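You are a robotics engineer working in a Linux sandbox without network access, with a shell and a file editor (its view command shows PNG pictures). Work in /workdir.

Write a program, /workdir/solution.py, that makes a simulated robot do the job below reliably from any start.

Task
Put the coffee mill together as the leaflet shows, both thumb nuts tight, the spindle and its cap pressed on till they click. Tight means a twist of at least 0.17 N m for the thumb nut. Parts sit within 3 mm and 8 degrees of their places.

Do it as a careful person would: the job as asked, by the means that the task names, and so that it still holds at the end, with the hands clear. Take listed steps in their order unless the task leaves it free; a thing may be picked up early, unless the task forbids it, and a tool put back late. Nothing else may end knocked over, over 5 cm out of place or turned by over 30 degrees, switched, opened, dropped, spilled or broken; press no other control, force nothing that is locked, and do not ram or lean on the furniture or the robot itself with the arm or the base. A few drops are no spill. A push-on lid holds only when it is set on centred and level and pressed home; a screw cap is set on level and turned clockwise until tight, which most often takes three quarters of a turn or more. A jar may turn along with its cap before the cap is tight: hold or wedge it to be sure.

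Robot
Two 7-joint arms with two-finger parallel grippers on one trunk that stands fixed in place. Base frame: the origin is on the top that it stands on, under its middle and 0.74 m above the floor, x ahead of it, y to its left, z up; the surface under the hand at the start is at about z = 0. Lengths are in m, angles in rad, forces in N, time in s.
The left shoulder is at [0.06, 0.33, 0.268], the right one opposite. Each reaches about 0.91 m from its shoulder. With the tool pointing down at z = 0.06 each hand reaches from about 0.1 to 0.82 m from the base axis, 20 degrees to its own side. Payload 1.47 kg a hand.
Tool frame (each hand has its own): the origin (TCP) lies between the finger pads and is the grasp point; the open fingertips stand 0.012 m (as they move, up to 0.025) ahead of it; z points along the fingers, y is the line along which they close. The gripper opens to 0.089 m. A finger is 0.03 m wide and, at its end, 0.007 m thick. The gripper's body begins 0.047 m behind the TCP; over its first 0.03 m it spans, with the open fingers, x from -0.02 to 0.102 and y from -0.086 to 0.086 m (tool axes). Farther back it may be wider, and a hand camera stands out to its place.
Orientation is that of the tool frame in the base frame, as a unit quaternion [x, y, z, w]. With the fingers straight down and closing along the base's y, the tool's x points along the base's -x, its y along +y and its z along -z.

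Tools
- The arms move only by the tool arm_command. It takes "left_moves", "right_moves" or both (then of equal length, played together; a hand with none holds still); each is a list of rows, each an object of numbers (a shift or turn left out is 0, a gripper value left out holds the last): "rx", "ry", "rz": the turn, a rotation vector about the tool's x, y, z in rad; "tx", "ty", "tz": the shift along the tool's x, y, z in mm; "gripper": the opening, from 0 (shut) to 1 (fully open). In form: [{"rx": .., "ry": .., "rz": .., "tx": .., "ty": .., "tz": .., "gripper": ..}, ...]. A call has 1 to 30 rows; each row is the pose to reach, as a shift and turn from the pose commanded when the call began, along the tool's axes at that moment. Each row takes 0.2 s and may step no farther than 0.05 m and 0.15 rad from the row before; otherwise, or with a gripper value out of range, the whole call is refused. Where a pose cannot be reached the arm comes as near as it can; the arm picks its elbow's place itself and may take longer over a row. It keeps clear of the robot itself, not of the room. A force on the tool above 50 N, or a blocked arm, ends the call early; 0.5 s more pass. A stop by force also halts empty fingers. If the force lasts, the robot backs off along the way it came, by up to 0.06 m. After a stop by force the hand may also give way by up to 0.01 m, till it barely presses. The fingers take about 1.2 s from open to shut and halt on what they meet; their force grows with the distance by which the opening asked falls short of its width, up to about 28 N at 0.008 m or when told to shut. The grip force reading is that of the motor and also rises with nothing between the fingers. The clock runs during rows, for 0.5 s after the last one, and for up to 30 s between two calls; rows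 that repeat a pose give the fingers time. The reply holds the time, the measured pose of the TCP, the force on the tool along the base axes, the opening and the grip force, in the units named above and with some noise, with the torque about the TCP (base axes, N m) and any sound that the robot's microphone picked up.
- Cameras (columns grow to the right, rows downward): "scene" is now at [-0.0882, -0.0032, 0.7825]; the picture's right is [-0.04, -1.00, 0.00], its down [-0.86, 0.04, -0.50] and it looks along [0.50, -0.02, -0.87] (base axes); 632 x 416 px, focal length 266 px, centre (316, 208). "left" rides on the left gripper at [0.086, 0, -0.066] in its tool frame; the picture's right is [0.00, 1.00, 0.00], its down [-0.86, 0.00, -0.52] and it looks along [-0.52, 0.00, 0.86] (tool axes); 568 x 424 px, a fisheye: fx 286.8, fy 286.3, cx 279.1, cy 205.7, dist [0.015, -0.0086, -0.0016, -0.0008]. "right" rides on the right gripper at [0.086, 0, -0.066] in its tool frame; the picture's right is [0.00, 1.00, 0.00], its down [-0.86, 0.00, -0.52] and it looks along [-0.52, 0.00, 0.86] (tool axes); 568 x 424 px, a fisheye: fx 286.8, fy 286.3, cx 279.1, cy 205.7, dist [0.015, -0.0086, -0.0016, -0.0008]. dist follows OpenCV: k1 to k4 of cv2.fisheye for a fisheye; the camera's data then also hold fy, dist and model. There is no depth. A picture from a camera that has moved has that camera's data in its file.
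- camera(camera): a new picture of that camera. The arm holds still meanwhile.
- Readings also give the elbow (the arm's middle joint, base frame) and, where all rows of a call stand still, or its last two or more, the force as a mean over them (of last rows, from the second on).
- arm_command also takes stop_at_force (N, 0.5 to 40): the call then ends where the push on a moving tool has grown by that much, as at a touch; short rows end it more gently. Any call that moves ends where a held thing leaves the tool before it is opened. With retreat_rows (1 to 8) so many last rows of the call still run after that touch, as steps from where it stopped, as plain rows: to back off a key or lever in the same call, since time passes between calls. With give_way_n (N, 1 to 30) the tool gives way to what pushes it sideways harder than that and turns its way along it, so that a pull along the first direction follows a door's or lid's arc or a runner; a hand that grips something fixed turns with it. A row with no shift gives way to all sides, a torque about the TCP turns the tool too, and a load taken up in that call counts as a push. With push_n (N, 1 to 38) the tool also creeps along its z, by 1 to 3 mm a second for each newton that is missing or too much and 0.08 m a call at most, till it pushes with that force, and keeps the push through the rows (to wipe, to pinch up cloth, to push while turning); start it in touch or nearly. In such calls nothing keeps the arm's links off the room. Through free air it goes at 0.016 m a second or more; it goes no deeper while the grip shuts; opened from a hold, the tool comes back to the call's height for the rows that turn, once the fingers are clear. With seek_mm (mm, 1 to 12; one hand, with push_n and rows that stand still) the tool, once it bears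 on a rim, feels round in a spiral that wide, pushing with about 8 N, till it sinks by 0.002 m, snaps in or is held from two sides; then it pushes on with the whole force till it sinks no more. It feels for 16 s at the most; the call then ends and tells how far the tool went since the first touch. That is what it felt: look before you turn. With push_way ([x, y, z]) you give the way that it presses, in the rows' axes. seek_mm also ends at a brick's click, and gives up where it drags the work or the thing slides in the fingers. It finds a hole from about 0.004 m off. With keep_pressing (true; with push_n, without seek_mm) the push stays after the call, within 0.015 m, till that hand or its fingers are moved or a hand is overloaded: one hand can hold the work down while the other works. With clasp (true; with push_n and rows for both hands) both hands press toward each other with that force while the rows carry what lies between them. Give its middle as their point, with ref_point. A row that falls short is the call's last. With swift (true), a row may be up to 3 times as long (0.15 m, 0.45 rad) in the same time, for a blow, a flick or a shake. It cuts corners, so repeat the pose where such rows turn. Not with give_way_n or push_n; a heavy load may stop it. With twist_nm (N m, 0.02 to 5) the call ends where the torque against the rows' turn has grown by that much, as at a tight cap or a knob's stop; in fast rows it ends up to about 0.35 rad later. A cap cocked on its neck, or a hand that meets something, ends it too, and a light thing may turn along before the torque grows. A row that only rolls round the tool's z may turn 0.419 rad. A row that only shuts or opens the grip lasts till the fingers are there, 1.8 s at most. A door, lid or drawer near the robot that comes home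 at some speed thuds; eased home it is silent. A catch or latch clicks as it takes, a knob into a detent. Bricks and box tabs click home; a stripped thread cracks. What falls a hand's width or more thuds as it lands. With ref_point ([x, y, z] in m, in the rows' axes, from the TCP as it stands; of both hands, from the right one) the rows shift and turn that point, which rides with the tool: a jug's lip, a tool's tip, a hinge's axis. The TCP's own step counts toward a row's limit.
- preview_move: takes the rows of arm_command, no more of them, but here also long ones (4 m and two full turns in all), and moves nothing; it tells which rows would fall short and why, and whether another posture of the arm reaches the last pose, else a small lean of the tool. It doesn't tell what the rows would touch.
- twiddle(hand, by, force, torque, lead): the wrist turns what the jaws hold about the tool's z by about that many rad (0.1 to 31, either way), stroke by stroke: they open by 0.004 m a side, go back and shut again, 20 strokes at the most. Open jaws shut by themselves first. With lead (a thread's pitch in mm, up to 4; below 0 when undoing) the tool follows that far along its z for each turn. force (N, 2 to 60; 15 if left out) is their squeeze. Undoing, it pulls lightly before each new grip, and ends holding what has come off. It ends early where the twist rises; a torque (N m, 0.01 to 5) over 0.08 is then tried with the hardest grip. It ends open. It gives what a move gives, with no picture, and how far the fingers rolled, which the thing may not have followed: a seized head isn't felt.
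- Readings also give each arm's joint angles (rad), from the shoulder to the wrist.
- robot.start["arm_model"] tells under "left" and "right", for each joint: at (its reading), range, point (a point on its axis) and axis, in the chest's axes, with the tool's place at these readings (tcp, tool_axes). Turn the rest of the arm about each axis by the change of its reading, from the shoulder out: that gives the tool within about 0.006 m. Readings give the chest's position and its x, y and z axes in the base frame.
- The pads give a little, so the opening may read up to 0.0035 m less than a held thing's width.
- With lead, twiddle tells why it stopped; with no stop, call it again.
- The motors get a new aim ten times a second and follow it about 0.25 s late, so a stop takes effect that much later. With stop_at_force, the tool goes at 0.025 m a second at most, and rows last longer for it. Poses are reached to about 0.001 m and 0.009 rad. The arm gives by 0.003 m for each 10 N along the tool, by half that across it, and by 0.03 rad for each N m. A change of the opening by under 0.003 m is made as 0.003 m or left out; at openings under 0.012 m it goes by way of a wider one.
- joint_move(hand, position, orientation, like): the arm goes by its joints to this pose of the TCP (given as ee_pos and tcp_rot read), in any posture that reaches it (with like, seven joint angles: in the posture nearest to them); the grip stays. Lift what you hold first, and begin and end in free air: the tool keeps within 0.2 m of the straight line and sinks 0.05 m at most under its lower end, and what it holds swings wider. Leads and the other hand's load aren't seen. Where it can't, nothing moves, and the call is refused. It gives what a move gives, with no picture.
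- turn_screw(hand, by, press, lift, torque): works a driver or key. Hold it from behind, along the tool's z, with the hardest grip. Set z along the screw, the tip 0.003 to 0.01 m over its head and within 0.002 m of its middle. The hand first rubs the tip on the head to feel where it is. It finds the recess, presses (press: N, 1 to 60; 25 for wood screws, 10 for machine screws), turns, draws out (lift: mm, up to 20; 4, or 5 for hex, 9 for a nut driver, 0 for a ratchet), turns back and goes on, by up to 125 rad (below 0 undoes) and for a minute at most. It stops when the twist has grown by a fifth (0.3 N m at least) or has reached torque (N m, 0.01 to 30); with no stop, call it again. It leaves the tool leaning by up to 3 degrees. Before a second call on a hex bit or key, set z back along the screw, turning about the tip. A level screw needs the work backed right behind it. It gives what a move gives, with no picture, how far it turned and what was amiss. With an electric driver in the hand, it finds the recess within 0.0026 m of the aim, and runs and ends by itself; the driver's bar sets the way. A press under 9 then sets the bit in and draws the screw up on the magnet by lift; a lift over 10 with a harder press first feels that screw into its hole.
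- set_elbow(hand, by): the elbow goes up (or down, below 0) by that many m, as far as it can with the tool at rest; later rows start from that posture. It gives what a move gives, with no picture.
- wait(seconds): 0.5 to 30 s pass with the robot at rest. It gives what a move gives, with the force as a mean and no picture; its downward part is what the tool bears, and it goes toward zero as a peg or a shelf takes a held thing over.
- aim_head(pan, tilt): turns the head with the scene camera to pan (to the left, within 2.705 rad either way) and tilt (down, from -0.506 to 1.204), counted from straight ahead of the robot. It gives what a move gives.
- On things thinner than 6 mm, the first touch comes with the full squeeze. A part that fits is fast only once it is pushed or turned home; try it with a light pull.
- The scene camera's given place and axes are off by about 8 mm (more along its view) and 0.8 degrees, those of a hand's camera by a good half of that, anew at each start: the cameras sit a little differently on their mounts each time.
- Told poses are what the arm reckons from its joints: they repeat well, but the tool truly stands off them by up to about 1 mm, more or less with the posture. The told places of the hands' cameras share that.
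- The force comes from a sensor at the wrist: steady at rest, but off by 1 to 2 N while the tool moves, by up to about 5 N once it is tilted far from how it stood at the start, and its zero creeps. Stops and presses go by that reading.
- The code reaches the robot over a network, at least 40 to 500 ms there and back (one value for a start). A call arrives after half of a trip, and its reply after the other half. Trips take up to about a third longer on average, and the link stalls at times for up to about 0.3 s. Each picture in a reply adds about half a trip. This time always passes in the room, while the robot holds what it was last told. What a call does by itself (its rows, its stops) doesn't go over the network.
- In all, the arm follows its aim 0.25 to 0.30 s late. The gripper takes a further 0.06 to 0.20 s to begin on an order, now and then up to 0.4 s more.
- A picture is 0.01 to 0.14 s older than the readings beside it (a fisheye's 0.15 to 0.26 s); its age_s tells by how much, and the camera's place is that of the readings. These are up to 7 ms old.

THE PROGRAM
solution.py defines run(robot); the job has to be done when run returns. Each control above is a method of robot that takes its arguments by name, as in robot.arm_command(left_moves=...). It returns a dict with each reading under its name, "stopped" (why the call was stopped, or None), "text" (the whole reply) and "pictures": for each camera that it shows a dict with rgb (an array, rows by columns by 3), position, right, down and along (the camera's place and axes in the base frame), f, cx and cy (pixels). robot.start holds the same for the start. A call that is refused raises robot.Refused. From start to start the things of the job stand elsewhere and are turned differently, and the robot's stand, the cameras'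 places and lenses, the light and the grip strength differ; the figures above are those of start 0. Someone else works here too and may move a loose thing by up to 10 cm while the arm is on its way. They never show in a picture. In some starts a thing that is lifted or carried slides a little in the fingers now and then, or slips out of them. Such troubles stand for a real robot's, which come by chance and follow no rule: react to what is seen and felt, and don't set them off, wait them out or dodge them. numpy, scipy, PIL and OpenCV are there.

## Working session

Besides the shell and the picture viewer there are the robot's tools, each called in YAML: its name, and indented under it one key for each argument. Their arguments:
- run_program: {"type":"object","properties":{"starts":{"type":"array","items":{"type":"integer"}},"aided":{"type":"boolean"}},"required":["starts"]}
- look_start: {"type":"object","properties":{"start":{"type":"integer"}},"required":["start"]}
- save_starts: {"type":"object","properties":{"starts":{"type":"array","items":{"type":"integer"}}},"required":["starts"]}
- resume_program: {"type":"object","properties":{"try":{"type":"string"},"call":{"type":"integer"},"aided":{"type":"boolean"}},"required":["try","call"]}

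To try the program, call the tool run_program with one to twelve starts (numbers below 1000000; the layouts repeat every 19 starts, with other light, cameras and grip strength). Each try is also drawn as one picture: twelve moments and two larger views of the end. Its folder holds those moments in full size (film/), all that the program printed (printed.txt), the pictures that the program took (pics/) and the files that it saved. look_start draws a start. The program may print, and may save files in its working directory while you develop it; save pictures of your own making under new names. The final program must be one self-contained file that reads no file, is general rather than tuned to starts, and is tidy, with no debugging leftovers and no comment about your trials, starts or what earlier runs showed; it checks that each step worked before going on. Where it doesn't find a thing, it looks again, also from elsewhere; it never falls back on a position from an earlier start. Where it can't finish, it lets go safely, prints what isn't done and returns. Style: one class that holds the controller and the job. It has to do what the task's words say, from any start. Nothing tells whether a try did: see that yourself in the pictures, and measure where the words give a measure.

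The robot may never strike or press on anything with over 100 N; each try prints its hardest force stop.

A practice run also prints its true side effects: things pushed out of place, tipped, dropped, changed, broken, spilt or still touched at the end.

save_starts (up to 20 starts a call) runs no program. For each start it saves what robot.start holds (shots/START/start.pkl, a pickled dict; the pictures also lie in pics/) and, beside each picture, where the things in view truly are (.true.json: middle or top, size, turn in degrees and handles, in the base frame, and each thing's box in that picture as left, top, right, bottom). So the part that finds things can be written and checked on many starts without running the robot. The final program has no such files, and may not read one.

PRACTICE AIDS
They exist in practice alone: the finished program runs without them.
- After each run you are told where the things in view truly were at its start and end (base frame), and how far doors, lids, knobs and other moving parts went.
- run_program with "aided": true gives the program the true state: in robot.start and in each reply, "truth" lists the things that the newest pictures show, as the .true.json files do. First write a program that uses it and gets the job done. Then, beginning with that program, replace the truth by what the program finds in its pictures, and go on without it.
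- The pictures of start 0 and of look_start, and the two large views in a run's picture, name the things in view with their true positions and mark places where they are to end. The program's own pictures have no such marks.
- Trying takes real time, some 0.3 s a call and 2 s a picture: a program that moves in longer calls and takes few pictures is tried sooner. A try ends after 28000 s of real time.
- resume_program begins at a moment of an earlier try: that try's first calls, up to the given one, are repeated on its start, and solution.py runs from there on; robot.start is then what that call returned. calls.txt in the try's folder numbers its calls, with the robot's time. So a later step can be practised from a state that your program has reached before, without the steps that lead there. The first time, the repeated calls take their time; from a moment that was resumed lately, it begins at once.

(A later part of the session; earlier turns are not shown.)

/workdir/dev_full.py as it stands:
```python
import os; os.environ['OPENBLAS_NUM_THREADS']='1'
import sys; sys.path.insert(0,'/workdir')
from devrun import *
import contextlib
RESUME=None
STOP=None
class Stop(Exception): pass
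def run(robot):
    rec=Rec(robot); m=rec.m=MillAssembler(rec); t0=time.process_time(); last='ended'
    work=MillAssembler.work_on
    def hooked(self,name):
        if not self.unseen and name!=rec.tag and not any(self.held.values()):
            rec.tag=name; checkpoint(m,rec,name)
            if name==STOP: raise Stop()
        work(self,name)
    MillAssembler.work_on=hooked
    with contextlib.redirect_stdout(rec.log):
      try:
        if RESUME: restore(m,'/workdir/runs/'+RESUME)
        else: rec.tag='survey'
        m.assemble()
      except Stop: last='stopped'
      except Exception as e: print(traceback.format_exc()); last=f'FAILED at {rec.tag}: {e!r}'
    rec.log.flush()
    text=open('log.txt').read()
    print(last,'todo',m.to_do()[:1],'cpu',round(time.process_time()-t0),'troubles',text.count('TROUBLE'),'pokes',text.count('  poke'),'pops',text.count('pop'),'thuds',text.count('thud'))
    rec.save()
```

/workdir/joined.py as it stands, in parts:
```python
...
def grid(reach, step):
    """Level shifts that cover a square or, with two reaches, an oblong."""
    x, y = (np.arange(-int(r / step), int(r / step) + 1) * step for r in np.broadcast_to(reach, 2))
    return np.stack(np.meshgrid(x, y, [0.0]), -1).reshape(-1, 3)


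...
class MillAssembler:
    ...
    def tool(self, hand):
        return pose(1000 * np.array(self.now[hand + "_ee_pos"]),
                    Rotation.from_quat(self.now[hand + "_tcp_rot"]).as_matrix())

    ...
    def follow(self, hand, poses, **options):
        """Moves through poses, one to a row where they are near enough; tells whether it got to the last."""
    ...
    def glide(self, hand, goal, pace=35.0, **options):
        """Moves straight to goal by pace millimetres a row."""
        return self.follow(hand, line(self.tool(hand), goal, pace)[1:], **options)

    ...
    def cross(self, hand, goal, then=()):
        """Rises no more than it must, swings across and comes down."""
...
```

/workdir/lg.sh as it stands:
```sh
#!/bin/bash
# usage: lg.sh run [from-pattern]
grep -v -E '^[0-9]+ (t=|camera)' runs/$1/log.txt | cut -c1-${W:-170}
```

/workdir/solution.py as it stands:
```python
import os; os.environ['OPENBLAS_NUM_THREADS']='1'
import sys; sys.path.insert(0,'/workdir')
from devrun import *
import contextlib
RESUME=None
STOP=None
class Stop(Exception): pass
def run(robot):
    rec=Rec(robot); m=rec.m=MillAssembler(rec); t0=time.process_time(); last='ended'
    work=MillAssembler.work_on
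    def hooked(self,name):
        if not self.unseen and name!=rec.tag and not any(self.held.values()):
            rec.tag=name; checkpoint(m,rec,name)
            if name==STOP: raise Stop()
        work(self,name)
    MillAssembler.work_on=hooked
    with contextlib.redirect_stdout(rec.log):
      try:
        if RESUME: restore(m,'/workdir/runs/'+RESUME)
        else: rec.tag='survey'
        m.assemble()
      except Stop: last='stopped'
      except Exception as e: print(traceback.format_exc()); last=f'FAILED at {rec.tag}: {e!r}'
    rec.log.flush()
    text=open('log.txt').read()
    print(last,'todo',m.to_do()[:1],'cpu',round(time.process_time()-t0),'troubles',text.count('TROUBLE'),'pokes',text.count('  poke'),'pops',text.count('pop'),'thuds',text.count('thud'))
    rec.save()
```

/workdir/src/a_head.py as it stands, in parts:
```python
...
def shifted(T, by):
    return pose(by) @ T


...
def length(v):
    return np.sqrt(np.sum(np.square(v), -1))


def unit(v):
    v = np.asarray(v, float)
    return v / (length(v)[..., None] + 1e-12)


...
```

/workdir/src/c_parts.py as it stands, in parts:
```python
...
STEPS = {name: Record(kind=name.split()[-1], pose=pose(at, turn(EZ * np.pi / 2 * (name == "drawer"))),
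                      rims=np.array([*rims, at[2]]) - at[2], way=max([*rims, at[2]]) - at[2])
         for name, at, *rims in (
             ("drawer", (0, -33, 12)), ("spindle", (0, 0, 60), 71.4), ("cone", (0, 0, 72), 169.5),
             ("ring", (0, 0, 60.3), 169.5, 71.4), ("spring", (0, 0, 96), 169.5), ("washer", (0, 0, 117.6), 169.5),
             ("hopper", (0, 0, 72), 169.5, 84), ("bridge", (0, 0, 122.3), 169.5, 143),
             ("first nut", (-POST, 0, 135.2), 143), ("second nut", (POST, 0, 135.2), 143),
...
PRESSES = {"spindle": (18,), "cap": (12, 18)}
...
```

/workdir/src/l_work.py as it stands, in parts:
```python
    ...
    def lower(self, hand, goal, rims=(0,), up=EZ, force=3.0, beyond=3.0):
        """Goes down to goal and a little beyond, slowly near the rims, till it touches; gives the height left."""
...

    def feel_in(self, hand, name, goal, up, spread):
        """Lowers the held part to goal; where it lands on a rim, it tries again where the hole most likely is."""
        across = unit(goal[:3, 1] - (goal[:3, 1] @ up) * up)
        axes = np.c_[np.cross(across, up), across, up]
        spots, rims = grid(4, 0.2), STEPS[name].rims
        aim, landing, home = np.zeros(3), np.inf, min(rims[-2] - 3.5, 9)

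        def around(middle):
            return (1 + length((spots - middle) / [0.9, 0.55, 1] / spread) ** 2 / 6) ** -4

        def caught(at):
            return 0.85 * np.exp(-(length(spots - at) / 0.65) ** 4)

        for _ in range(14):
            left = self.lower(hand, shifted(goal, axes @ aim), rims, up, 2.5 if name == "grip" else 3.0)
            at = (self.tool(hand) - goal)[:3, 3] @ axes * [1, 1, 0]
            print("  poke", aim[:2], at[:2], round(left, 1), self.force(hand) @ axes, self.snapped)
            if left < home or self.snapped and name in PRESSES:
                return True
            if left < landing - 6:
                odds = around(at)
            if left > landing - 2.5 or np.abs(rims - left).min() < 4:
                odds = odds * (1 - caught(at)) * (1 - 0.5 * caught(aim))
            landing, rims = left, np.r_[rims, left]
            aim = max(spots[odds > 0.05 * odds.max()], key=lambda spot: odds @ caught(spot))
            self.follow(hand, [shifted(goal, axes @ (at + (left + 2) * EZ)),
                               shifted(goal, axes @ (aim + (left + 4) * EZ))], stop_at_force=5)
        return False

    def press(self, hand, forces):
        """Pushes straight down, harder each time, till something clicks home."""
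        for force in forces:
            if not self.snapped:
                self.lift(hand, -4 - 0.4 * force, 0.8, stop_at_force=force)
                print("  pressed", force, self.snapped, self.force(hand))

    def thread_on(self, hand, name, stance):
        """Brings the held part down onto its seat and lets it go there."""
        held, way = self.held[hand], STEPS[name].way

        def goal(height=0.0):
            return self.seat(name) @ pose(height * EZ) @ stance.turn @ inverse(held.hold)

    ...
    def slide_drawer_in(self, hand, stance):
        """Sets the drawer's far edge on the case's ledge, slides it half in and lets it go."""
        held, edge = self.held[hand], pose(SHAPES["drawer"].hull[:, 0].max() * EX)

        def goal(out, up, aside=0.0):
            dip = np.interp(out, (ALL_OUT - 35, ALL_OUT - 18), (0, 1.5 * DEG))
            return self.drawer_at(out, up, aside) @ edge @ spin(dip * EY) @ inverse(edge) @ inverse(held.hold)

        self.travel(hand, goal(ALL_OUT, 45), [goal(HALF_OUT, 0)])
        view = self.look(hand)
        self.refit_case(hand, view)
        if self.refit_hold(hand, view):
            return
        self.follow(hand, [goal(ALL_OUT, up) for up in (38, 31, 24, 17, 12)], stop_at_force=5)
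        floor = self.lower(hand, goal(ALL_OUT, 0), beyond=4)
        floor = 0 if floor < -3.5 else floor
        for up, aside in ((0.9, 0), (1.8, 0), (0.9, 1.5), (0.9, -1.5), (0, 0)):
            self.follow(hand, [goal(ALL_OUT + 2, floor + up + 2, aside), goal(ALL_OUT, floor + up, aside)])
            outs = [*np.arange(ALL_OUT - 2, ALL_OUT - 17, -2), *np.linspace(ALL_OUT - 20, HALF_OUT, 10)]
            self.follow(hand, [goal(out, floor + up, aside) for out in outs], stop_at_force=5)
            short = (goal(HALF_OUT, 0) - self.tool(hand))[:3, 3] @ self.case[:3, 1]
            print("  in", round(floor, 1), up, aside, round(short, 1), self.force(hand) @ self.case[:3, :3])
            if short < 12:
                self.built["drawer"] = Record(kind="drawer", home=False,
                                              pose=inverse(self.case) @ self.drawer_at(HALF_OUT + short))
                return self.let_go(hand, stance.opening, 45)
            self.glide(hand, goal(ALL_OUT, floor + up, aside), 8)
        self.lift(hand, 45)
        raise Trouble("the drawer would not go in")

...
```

```bash
cd /workdir; W=130 ./lg.sh 021_start4 | grep -v -E 'TRUE|checkpoint|located|grasp off'; echo =======; W=130 ./lg.sh 021_start9 | grep -v -E 'TRUE|checkpoint|located|grasp off'
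```

```text
  room table [-4.73 23.48  0.38] [274.33 -54.91] 0.39
  room leaflet [-24.43  21.74  -2.19] [467.5  -35.87] 0.65
  opening -0.34 9.5 12.21
  opening -0.07 4.3 12.12
  known [] missing []
drawer | drawer drawer left 0 26.083333333333336 0.9
  case [ 0.05 -0.47 -0.22] 0.51
  in hand [-0.28  0.34 -0.22 -0.29  0.  ] [ 0.25  0.48 -0.59 -0.51 -0.  ] -0.0 0.01
  in 0.3 0.9 0 45.3 [ 0.09  0.11 -0.2 ]
  in 0.3 1.8 0 45.4 [ 0.13 -0.49 -0.4 ]
  in 0.3 0.9 1.5 45.3 [ 0.24 -0.69  0.1 ]
  in 0.3 0.9 -1.5 45.0 [-0.27 -0.62  0.  ]
  in 0.3 0 0 -0.5 [-0.11  0.19 -0.2 ]
  pushed 0.2 [-0.2  0.1  0.2]
spindle | spindle spindle left 0 81.5 0.5
  case [-0.35  0.2  -0.08] 0.44
  in hand [ 0.63 -0.1  -0.1  -0.17  0.  ] [-11.79  -0.14   1.94   7.27  -0.  ] 0.04 0.18
  poke [0. 0.] [ 0.96 -0.17] 1.3 [0.59 0.38 1.1 ] False
  pressed 18 True [-4.3  4.5 16.4]
  seated [-0.47  0.06 -0.48 -0.09  0.  ] 0.43 118
cone | cone cone left 14 20.900000000000002 2.2
TROUBLE cone: the fingers did not close on the cone 246.9
  inspected [('cone', 0.01, 0), ('cone', 0.02, 0), ('cone', 0.06, 87)]
  known [] missing []
cone | cone cone left 14 20.900000000000002 2.1
  case [ 0.23 -0.06 -0.06] 0.44
  in hand [ 0.03 -0.51 -0.33  0.06 -0.  ] [-1.31 -0.45 -0.87  0.44  0.  ] 0.01 0.01
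  poke [0. 0.] [-0.21  0.48] -0.3 [-1.32  0.32  0.4 ] False
  seated [ 0.21 -0.01 -0.1   0.01 -0.  ] 0.43 134
ring | ring ring left 14 19.337500000000002 2.5
  case [ 0.42 -0.01  0.04] 0.43
  in hand [-0.04 -0.35 -0.5   0.12 -0.  ] [-0.97 -0.53 -1.05  0.14  0.  ] 0.03 0.03
  poke [0. 0.] [-1.09 -0.03] 0.9 [-1.7  0.  -0.3] False
  seated [ 0.14  0.29 -0.98 -0.08  0.  ] 0.62 146
spring | spring spring left 0 14.666666666666666 1.3
  case [ 0.02  0.61 -0.14] 0.42
  in hand [-0.46 -0.68  0.07  0.02  0.  ] [-0.11 -0.54 -0.98 -3.52 -0.  ] 0.01 0.07
  poke [0. 0.] [-0.18  0.34] 71.1 [0.18 0.31 0.1 ] False
  poke [-1.   0.4] [-0.92  0.8 ] -1.8 [-0.1  -0.01  0.7 ] False
  seated [-0.04  0.04 -0.28 -0.03  0.  ] 0.47 80
washer | washer washer left 9 1.8 2.1
  case [-0.01 -0.17 -0.1 ] 0.47
  in hand [-0.25 -0.51 -0.46 -0.19 -0.  ] [-1.96 -0.44 -1.54  0.15 -0.  ] 0.01 0.02
  poke [0. 0.] [-0.14 -0.21] -0.3 [-0.27  0.58  0.9 ] False
  seated [ 0.45 -0.07 -0.43  0.04 -0.  ] 0.62 88
hopper | hopper hopper left 19 42.708333333333336 1.8
  case [ 0.16 -0.3  -0.1 ] 0.52
  in hand [-1.12 -0.51 -1.28  0.11 -0.  ] [-1.42 -0.49 -1.49  0.06 -0.  ] 0.02 0.0
  poke [0. 0.] [-0.45  0.03] 9.3 [-0.11  0.89 -1.1 ] False
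  poke [-1.2  0. ] [-0.95  0.06] 8.8 [-0.14  0.75 -1.  ] False
  poke [0.4 0. ] [ 0.24 -0.11] -0.9 [-0.47  0.89  0.1 ] False
  seated [-0.01 -0.25 -1.49 -0.11 -0.  ] 0.61 218
bridge | bridge bridge right 0 3.4 1.2
  case [-0.    0.41  0.21] 0.4
  in hand [ 1.21 -0.03 -0.8  -0.32  0.  ] [-0.13 -0.17 -3.04  1.28 -0.  ] 0.08 -0.05
  poke [0. 0.] [-0.95 -1.13] 48.0 [-0.6   0.06  0.1 ] False
  poke [-1.8 -1.2] [-2.04 -1.3 ] 17.3 [ 0.08  0.31 -1.2 ] False
  poke [-2.8 -1.4] [-2.66 -1.04] 21.1 [ 0.57  0.53 -1.6 ] False
  poke [-1.2 -1.4] [-1.24 -1.35] 23.4 [-0.11  3.6  -1.2 ] False
  poke [-2.4 -2. ] [-1.55 -1.17] 26.5 [-0.05  0.9  -1.6 ] False
  poke [-3.4 -1.4] [-2.76 -1.04] 29.5 [ 3.85  1.03 -0.4 ] False
  poke [-1.8 -2.2] [-2.44 -1.32] 31.1 [1.22 6.48 1.  ] False
  poke [-0.4 -1.2] [-1.26 -1.05] 31.6 [-0.9  -0.05 -1.9 ] False
  poke [-2.  -0.2] [-2.42 -0.02] 2.3 [-0.07 -0.51 -0.1 ] False
  seated [-0.62  0.46 -0.63  0.36  0.24] 0.61 184
first nut | nut first nut right 19 9.0 2.3
  case [-0.75 -0.86  0.1 ] 0.43
  in hand [-0.12 -0.35 -0.18 -0.11 -0.  ] [-1.23 -0.3  -0.79  0.32  0.  ] 0.01 0.01
  poke [0. 0.] [-0.15  0.21] 6.7 [-0.32  0.28  0.  ] False
  poke [-1.   0.2] [-0.76  0.48] 0.1 [0.93 1.26 0.6 ] False
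  seated [-0.09  0.07 -0.42 -0.11 -0.  ] 0.46 105
  case [ 0.41  0.36 -0.25] 0.37
  twiddled first nut 17.977 7 None 132.34
  twiddled first nut 15.952 6 None 129.8
second nut | nut second nut right 0 9.0 0.6
  case [-1.05  0.38  0.43] 0.43
  in hand [-0.1  -0.3  -0.26 -0.22  0.  ] [-0.78 -0.31 -1.11 -1.02  0.  ] 0.02 0.02
  poke [0. 0.] [-0.49  0.46] 6.3 [-0.5  -0.33 -0.  ] False
  poke [-1.2  0.4] [-1.3   0.41] -0.1 [ 1.56  0.9  -0.1 ] False
  seated [ 0.51 -0.66 -0.39  0.17 -0.  ] 0.63 105
  case [ 0.1   0.09 -0.06] 0.41
  twiddled second nut 20.944 7 None 131.87
  twiddled second nut 15.708 6 None 129.37
  twiddled second nut 2.356 3 the twist at the wrist rose to the torque asked for 129.2
  case [ 0.78 -0.37  0.27] 0.4
  twiddled first nut 2.635 4 the twist at the wrist rose to the torque asked for 129.38
  case [-0.11 -0.09 -0.15] 0.44
  twiddled second nut 1.082 3 the twist at the wrist rose to the torque asked for 129.2
collar | collar collar right 9 11.733333333333334 1.6
  case [-0.71  0.74 -0.1 ] 0.41
  in hand [-0.86 -0.33  0.05 -0.06  0.  ] [-1.55 -0.34 -1.42 -2.29  0.  ] 0.12 0.14
  poke [0. 0.] [0.27 0.46] 0.3 [-0.21  0.09  0.1 ] False
  seated [ 0.2  -0.4  -0.46  0.34  0.  ] 0.44 125
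crank | crank crank right 0 9.095833333333333 1.4
  case [ 1.26 -0.44 -0.06] 0.45
  in hand [-0.24  0.59 -0.07 -0.15  0.26] [ 1.26  0.56 -1.79 -0.01  0.21] 0.02 0.03
  poke [0. 0.] [-0.9  0.3] 20.6 [-0.53  0.47 -1.4 ] False
  poke [-1.6  0.4] [-1.72  0.55] 0.0 [-0.19 -0.11  0.  ] False
  seated [-0.81  0.14  0.69  5.66  0.38] 0.52 250
cap | cap cap right 0 8.53125 1.5
  case [-0.49 -0.13  0.07] 0.46
  in hand [0.19 0.17 0.01 0.08 0.  ] [-1.88 -0.39 -1.24  3.02  0.  ] 0.03 0.05
  poke [0. 0.] [-0.6   0.04] 7.7 [-0.08 -0.31 -0.8 ] False
  poke [-1.4  0. ] [-0.88 -0.17] 0.9 [ 0.22 -0.39  0.3 ] False
  pressed 12 True [ 0.3 -0.4  0.3]
  seated [-0.07 -0.17 -0.09  0.08  0.  ] 0.42 114
grip | grip grip left 0 26.5 1.1
  case [ 0.24  0.15 -0.11] 0.47
  in hand [-0.41 -0.5  -0.71  0.2   0.  ] [-1.47 -0.45 -1.64  0.24 -0.  ] 0.02 0.02
  crank [-0.35  0.02 -0.27 -0.    0.58 -0.12] 0.49
  poke [0. 0.] [-0.13 -0.03] -1.6 [0.09 0.57 2.23] False
  seated [-0.09 -0.53 -0.63 -0.22 -0.  ] 0.63 198
The coffee mill is put together.
=======
  room table [-29.46  -9.45   1.93] [226.72  93.11] 0.42
  room leaflet [-2.02  2.57  1.34] [412.92  84.13] 0.67
  opening -0.07 6.8 11.69
  opening -0.13 1.8 11.83
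  known [('cone', 0.77, 25), ('drawer', 0.75, 7), ('spring', 0.69, 0)] missing []
  inspected [('drawer', 0.81, 6), ('drawer', 0.81, 6), ('drawer', 0.81, 6)]
drawer | drawer drawer left 0 26.083333333333336 2.8
  case [-1.1   1.77  0.16] 0.56
  in hand [-0.56 -0.53 -1.57 -0.03 -0.  ] [-2.25  0.12 -2.99  3.97  0.  ] 0.19 -0.11
  case [-0.16 -0.3   0.18] 0.5
  in hand [ 0.18  0.    0.08 -0.27  0.  ] [ 0.17  0.    0.08 -0.26  0.  ] -0.0 -0.0
  in -0.1 0.9 0 -0.3 [ 0.16 -0.16 -0.7 ]
  pushed 1.4 [-1.   0.7  0.2]
spindle | spindle spindle left 0 81.5 0.5
  case [ 1.15 -1.32 -0.5 ] 0.49
  in hand [-0.52 -0.11  0.02  0.12 -0.  ] [-1.01 -0.05 -0.33 -0.02  0.  ] 0.01 -0.0
  poke [0. 0.] [-0.47 -0.22] 10.2 [-0.05 -0.31 -0.8 ] False
  poke [-1.2 -0.2] [-1.59  0.  ] 11.2 [ 0.04 -0.36 -0.5 ] False
  poke [ 0.4 -0.4] [-0.56 -0.4 ] 7.6 [ 0.36  0.04 -0.7 ] False
  pressed 18 False [-1.   1.2 10.1]
  seated [-0.11 -0.05  0.19  0.1   0.  ] 0.65 120
  case [0.07 0.07 0.14] 0.52
  pressed 22 True [-1.1  0.4  1. ]
  on top 2.4 1.0417436179022843
  inspected [('cone', 0.81, 26), ('cone', 0.5, 6), ('cone', 0.81, 26)]
cone | cone cone left 14 20.900000000000002 2.2
  case [-0.01 -0.5   0.22] 0.47
  in hand [ 0.21 -0.09 -0.56 -0.88  0.  ] [-2.55  0.05 -2.32 -1.72 -0.  ] 0.04 -0.05
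  poke [0. 0.] [0.11 0.37] -0.1 [-0.09  0.29  0.1 ] False
  seated [ 0.37  0.07  0.   -0.29  0.  ] 0.44 135
ring | ring ring left 14 19.337500000000002 2.5
TROUBLE ring: the ring slipped out of the fingers 349.1
  known [('spring', 0.69, 0)] missing []
ring | ring ring left 14 19.337500000000002 2.5
TROUBLE ring: the ring is no longer where it was 370.5
  known [('spring', 0.69, 0)] missing []
ring | ring ring left 14 19.337500000000002 2.5
  case [ 0.31 -0.18  0.13] 0.48
  in hand [ 0.45 -0.03 -0.25 -0.11  0.  ] [-0.96  0.08 -1.6  -0.65  0.  ] 0.13 -0.01
  poke [0. 0.] [-0.48  0.04] 2.3 [-0.16 -0.16 -0.3 ] False
  seated [-0.29  0.34 -0.84  0.01 -0.  ] 0.75 148
  inspected [('spring', 0.78, 0), ('spring', 0.78, 0), ('spring', 0.52, 92)]
spring | spring spring left 19 16.041666666666668 2.0
  case [-0.11  0.1   0.03] 0.47
  in hand [ 0.31  0.07 -0.23 -0.01  0.  ] [  4.4    0.15  -3.11 -19.3    0.  ] 0.12 0.09
  poke [0. 0.] [ 0.22 -0.49] 74.3 [0.47 0.19 0.6 ] False
  poke [ 1.  -0.6] [ 0.68 -1.38] 74.2 [ 0.72 -0.01  0.5 ] False
  poke [-0.6 -0.6] [-1.73 -0.79] 72.2 [-0.27  0.42 -0.8 ] False
  poke [ 1.  -0.2] [ 1.22 -0.2 ] 73.9 [ 0.22  0.02 -0.1 ] False
  poke [-0.6 -0.6] [-0.55 -0.03] 73.9 [-0.42 -0.27 -0.1 ] False
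  poke [-0.4 -1.2] [-0.37 -1.23] 74.1 [0.47 0.19 0.6 ] False
  poke [0.4 0.4] [0.15 0.18] 74.2 [ 0.28 -0.06  0.3 ] False
  poke [ 1.6 -0.8] [ 1.49 -0.98] 74.3 [0.44 0.05 0.5 ] False
  poke [-1.2  0. ] [-0.74  0.08] 73.6 [-0.11 -0.19  0.2 ] False
  poke [2. 0.] [1.87 0.1 ] 74.2 [0.31 0.08 0.1 ] False
  poke [ 0.4 -0.8] [ 0.1  -1.04] 73.9 [0.53 0.1  0.4 ] False
  poke [-1.2 -1. ] [-1.95 -0.82] 0.1 [-1.02  1.96  0.2 ] False
  seated [-0.73  0.64 -0.81 -0.07 -0.  ] 0.51 79
washer | washer washer left 25 1.8 3.0
  case [ 0.21 -0.18  0.11] 0.48
  in hand [-0.45 -0.04 -0.02 -0.26  0.  ] [-1.37 -0.06 -0.51 -0.75  0.  ] 0.01 0.01
  poke [0. 0.] [-0.41  0.28] 0.2 [ 0.33 -0.14  0.4 ] False
  seated [ 0.01 -0.04 -0.5   0.02  0.  ] 0.46 88
hopper | hopper hopper left 35 40.10416666666667 2.7
TROUBLE hopper: the hopper slipped out of the fingers 559.4
  known [] missing []
hopper | hopper hopper left 35 40.10416666666667 2.7
  case [-0.32  0.27 -0.06] 0.47
  in hand [-0.59  0.09 -0.19 -0.06 -0.  ] [-0.77  0.09 -0.22 -0.06  0.  ] 0.0 0.0
  poke [0. 0.] [-0.35  0.13] 10.2 [-0.1   0.02 -0.9 ] False
  poke [-1.2  0.2] [-1.11  0.4 ] 10.5 [-0.1   0.02 -0.9 ] False
  poke [0.6 0.2] [0.4  0.27] 0.4 [ 0.08 -0.12  0.3 ] False
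  seated [ 0.42 -0.77 -0.42 -0.17 -0.  ] 0.59 219
bridge | bridge bridge right 0 3.4 1.2
  case [-0.33  0.27 -0.23] 0.44
  in hand [-0.59  0.23 -0.45 -0.32 -0.  ] [-0.91  0.21 -0.84 -0.13 -0.  ] 0.02 0.01
  poke [0. 0.] [ 0.36 -0.31] -0.2 [-0.   0.  -0.8] False
  seated [-0.02  0.09 -0.69  0.27 -0.5 ] 0.67 181
first nut | nut first nut right 14 9.0 2.2
  case [-0.18  0.46  0.41] 0.48
  in hand [-0.6   0.17 -0.05 -0.04  0.  ] [-1.32  0.18 -0.45  0.21 -0.  ] 0.0 0.01
  poke [0. 0.] [ 0.2  -0.12] 0.1 [ 0.4 -0.1 -1.3] False
  seated [-0.07 -0.24 -0.09 -0.05  0.  ] 0.68 105
  case [-0.49 -1.37 -0.44] 0.54
  twiddled first nut 17.977 7 None 132.34
  twiddled first nut 15.708 6 None 129.84
  twiddled first nut 0.244 1 None 129.8
second nut | nut second nut right 0 9.0 0.7
TROUBLE second nut: the nut slipped out of the fingers 853.7
  known [] missing []
second nut | nut second nut right 0 9.0 0.7
  case [1.22 0.76 0.1 ] 0.48
  in hand [-0.64  0.21 -0.16 -0.14 -0.  ] [-1.38  0.17 -0.91 -0.54 -0.  ] 0.03 0.0
  poke [0. 0.] [0.1  0.64] 5.7 [-0.02  0.42 -1.  ] False
  poke [1.  0.6] [0.94 0.96] 5.9 [-0.15  0.13 -1.2 ] False
  poke [-0.8  0.6] [-1.61  0.97] 7.6 [-0.14 -0.01 -0.5 ] False
  poke [-0.4  1. ] [-0.17  0.34] 6.6 [ 0.69  0.32 -0.1 ] False
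  poke [1. 0.] [0.77 0.03] -0.4 [ 0.22  1.29 -0.6 ] False
  seated [ 0.04  0.08  0.08 -0.02 -0.  ] 0.62 105
  case [-0.28  0.23 -0.16] 0.53
  twiddled second nut 19.548 7 None 132.09
  twiddled second nut 15.708 6 None 129.59
  twiddled second nut 3.979 4 the twist at the wrist rose to the torque asked for 129.2
  case [-0.58 -1.03 -0.01] 0.54
  twiddled first nut 3.089 4 the twist at the wrist rose to the torque asked for 129.31
  case [ 0.35  0.42 -0.33] 0.45
  twiddled second nut 0.89 2 the twist at the wrist rose to the torque asked for 129.2
collar | collar collar right 0 11.733333333333334 0.8
  case [0.44 0.13 0.47] 0.41
  in hand [-0.07  0.38 -0.32  0.1   0.  ] [-1.02  0.12 -1.4  -2.6   0.  ] 0.07 0.04
  poke [0. 0.] [0.27 0.39] 38.4 [-0.29 -0.12 -0.7 ] False
  poke [1.  0.4] [0.67 0.31] 21.0 [-0.91  0.15 -2.2 ] False
  poke [0.6 0.4] [0.88 0.22] 22.8 [-1.99 -0.3  -1.1 ] False
  poke [0.  0.4] [0.36 0.59] 27.0 [ 0.36 -1.18 -0.7 ] False
  poke [1.6 0.4] [0.76 0.51] 30.7 [-3.19 -0.27 -1.5 ] False
  poke [-0.4  0. ] [0.67 0.41] 22.7 [-5.12  0.24 -2.5 ] False
  poke [1.4 0.4] [0.98 0.22] 20.8 [-5.13  0.54 -1.9 ] False
  poke [-0.2  0.6] [0.66 0.51] 21.6 [-0.06 -0.8  -0.3 ] False
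  poke [1.8 0.6] [0.95 0.72] 24.8 [-3.03 -1.36 -1.6 ] False
  poke [-0.4  0.6] [0.46 0.6 ] 22.8 [-0.09 -0.2  -0.7 ] False
  poke [ 0.2 -0.4] [ 0.6 -0.3] 21.7 [ 0.12  1.61 -1.6 ] False
  poke [2.  0.2] [0.98 0.12] 26.9 [-3.76  1.01 -1.3 ] False
  poke [-0.8  0.4] [0.68 0.11] 27.6 [-1.52  0.42 -0.8 ] False
  poke [-0.2  1.2] [0.56 0.5 ] 21.2 [-0.86 -0.75 -0.4 ] False
TROUBLE collar: the collar would not go on 1215.1
  case [-0.39  0.48 -0.04] 0.48
  in hand [-0.64  0.13 -0.14  0.09 -0.  ] [-2.72 -0.1  -1.68  4.57  0.  ] 0.06 0.04
  poke [0. 0.] [0.32 0.03] 37.4 [-0.19 -0.06  0.  ] False
  poke [1.4 0. ] [ 1.64 -0.48] 0.1 [-0.57 -0.19  0.2 ] False
  seated [ 0.47 -0.12 -0.15 -0.03  0.  ] 0.52 123
crank | crank crank left 9 8.358333333333334 2.6
  case [-0.03 -0.4  -0.17] 0.41
  in hand [ 0.17  0.01 -0.1   0.08 -0.61] [-0.05 -0.13 -0.21  2.22 -0.72] 0.02 -0.0
  poke [0. 0.] [0.2  0.07] 0.2 [-0.23 -0.56  0.9 ] False
  seated [-0.57  0.25  1.14  5.47 -4.82] 0.58 111
cap | cap cap left 9 9.614583333333332 2.1
  case [-0.59 -0.15 -0.07] 0.49
  in hand [ 0.28  0.14 -0.26  0.13 -0.  ] [-1.45  0.14 -1.13  2.62  0.  ] 0.02 0.02
  poke [0. 0.] [-0.31 -0.31] 4.2 [-1.49 -0.91 -0.4 ] False
  pressed 12 False [-0.3  0.7 10.7]
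  pressed 18 True [-3.6  2.8 20. ]
  seated [-0.    0.82 -0.63  0.11  0.  ] 0.6 116
grip | grip grip right 0 26.5 0.8
  case [1.65 1.   0.52] 0.53
  in hand [-0.41  0.24 -0.49  0.05  0.  ] [-1.19  0.19 -1.27 -0.13  0.  ] 0.02 0.02
  crank [-0.24  0.1   0.05  0.16 -0.06 -4.57] 0.39
  poke [0. 0.] [-0.89 -0.19] 18.3 [ 0.13 -0.33  1.19] False
  poke [-1.6 -0.2] [-2.29 -0.27] 18.2 [0.37 0.1  1.21] False
  poke [-0.2 -0.4] [-0.32 -1.25] 16.1 [ 0.24 -0.26 -0.21] False
  poke [-1.2  0.4] [-1.59 -0.14] 17.2 [-0.44 -1.94 -0.98] False
  poke [-0.2  0.2] [ 0.48 -0.91] 20.5 [-0.76 -4.19 -1.17] False
  poke [-1.2 -0.8] [-0.72 -0.72] -1.8 [ 0.21 -0.21  0.99] False
  seated [-0.99  0.28 -1.99 -0.08 -0.  ] 0.66 198
The coffee mill is put together.
```

View /workdir/runs/021_start9/film.png

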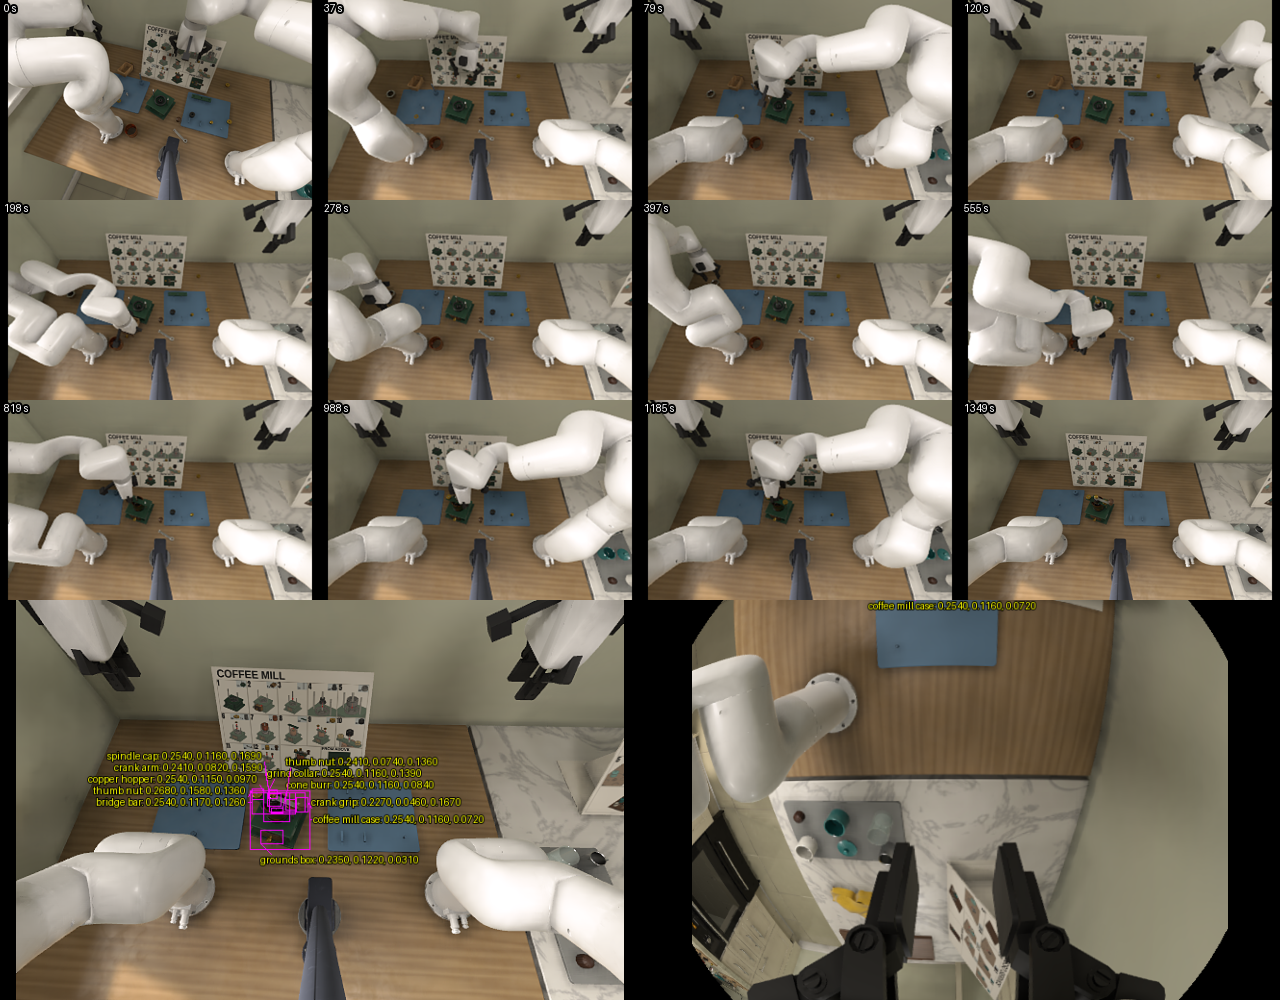

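```bash
cd /workdir; grep -A1 -B1 'TRUE hold drawer' runs/021_start9/log.txt | grep TRUE; grep -h -B3 'slipped out' runs/021_start9/log.txt | cut -c1-220; python3 - <<'E'
s=open('/workdir/src/l_work.py').read()
a=s.index("    def feel_in("); b=s.index("    def press(self")
s=s[:a]+'''    def feel_in(self, hand, name, goal, up, spread):
        """Lowers the held part to goal, and tells whether it is on.

        Where the part rubs it is pushed a little harder; where it lands on a rim it is tried again
        where the hole most likely is, which is near the landings that sank deepest.
        """
        across = unit(goal[:3, 1] - (goal[:3, 1] @ up) * up)
        axes = np.c_[np.cross(across, up), across, up]
        spots, rims, force = grid(4, 0.2), STEPS[name].rims, 2.5 if name == "grip" else 3.0

        def offset():
            return (self.tool(hand) - goal)[:3, 3] @ axes * [1, 1, 0]

        def around(middle):
            return (1 + length((spots - middle) / [0.9, 0.55, 1] / spread) ** 2 / 6) ** -4

        def caught(at):
            return 0.85 * np.exp(-(length(spots - at) / 0.65) ** 4)

        aim, left, deepest, pushes = np.zeros(3), 0, rims[0], 0
        odds = around(aim)
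        for _ in range(16):
            left, at = self.lower(hand, shifted(goal, axes @ aim), [*rims, left], up, force), offset()
            print("  poke", aim[:2], at[:2], round(left, 1), self.force(hand) @ axes, self.snapped)
            if left < 4 or self.snapped and name in PRESSES or pushes > 2 and left < rims[-2] - 5:
                return True
            if left < rims[0] and np.abs(rims[:-1] - left).min() > 3.3 and pushes < 3:
                self.glide(hand, shifted(self.tool(hand), -min(8, left - 1) * up), 1.3, stop_at_force=2.2 * force)
                aim, pushes = offset(), pushes + 1
                continue
            if left < deepest - 1:
                odds, deepest = around(at) * (odds if left > deepest - 6 else 1), left
            odds = odds * (1 - caught(at)) * (1 - 0.5 * caught(aim))
            aim = max(spots[odds > 0.05 * odds.max()], key=lambda spot: odds @ caught(spot))
            self.follow(hand, [shifted(goal, axes @ (at + (left + 2) * EZ)),
                               shifted(goal, axes @ (aim + (left + 4) * EZ))], stop_at_force=5)
        return False

'''+s[b:]
s=s.replace("for up, aside in ((0.9, 0), (1.8, 0), (0.9, 1.5), (0.9, -1.5), (0, 0)):","for up, aside in ((0, 0), (-0.8, 0), (0.8, 0), (0, 1.5), (0, -1.5)):")
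open('/workdir/src/l_work.py','w').write(s)
s=open('/workdir/src/c_parts.py').read()
s=s.replace('("hopper", (0, 0, 72), 169.5, 84)','("hopper", (0, 0, 72), 169.5, 83)')
open('/workdir/src/c_parts.py','w').write(s)
E
cp dev_full.py solution.py; python3 -c "import solution"
```

```text
    TRUE hold drawer [0.42 0.56 0.08] tilt 6 6.2 
    TRUE hold drawer [ 2.14 -0.75  3.62] tilt 5 1.4 SLID
    TRUE hold drawer [ 1.88 -0.88  0.36] tilt 1 1.4 
192 t=345.9 arm_command left {'rows': 4, 'last': {'tx': -13.46, 'ty': -0.2, 'tz': -53.33}} p [364.3, 526.8, 89.3] F [-0.3, 0.2, -1.4] M [-0.03, -0.04, 0.0] o 48.0 g 27.2 
193 t=347.5 arm_command left {'rows': 3, 'last': {'tx': -22.19, 'ty': -0.34, 'tz': -87.94}} p [365.4, 527.1, 180.5] F [0.0, 0.4, -0.2] M [-0.05, 0.02, 0.01] o 9.9 g 1.2 stopped in row 3 (left hand): the held thing left t
194 t=349.1 arm_command left {'rows': 1, 'last': {'gripper': 0.58}} p [365.3, 527.0, 180.1] F [-0.5, 0.4, -0.5] M [-0.05, -0.04, 0.01] o 51.5 g 0.0 
TROUBLE ring: the ring slipped out of the fingers 349.1
--
    TRUE hold hopper [ 0.2   0.09 -0.04] tilt 0 0.6 
321 t=557.7 arm_command left {'rows': 4, 'last': {'tx': -31.11, 'ty': 0.01, 'tz': -45.36}} p [68.2, 205.0, 101.6] F [-0.1, 0.0, -0.3] M [0.02, 0.0, -0.01] o 32.5 g 1.4 stopped in row 4 (left hand): the held thing left th
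322 t=559.4 arm_command left {'rows': 1, 'last': {'gripper': 0.72}} p [68.2, 204.9, 101.6] F [0.2, -0.1, -0.3] M [0.03, 0.04, 0.02] o 63.9 g 0.1 
TROUBLE hopper: the hopper slipped out of the fingers 559.4
--
425 t=851.5 arm_command right {'rows': 4, 'last': {'tx': 0.04, 'ty': -0.1, 'tz': -55.0}} p [502.7, -242.0, 81.0] F [0.0, 0.4, -0.9] M [-0.06, -0.02, 0.0] o 23.6 g 0.5 
426 t=852.3 arm_command right {'rows': 6, 'last': {'tx': -0.06, 'ty': -0.8, 'tz': -179.0}} p [502.2, -242.1, 88.7] F [-0.1, 0.4, -1.0] M [-0.05, -0.01, -0.01] o 0.0 g 22.3 stopped in row 1 (right hand): the held thing le
427 t=853.7 arm_command right {'rows': 1, 'last': {'gripper': 0.32}} p [502.1, -242.2, 88.4] F [-0.1, 0.4, -1.1] M [-0.04, -0.03, -0.01] o 27.9 g 0.1 
TROUBLE second nut: the nut slipped out of the fingers 853.7
```

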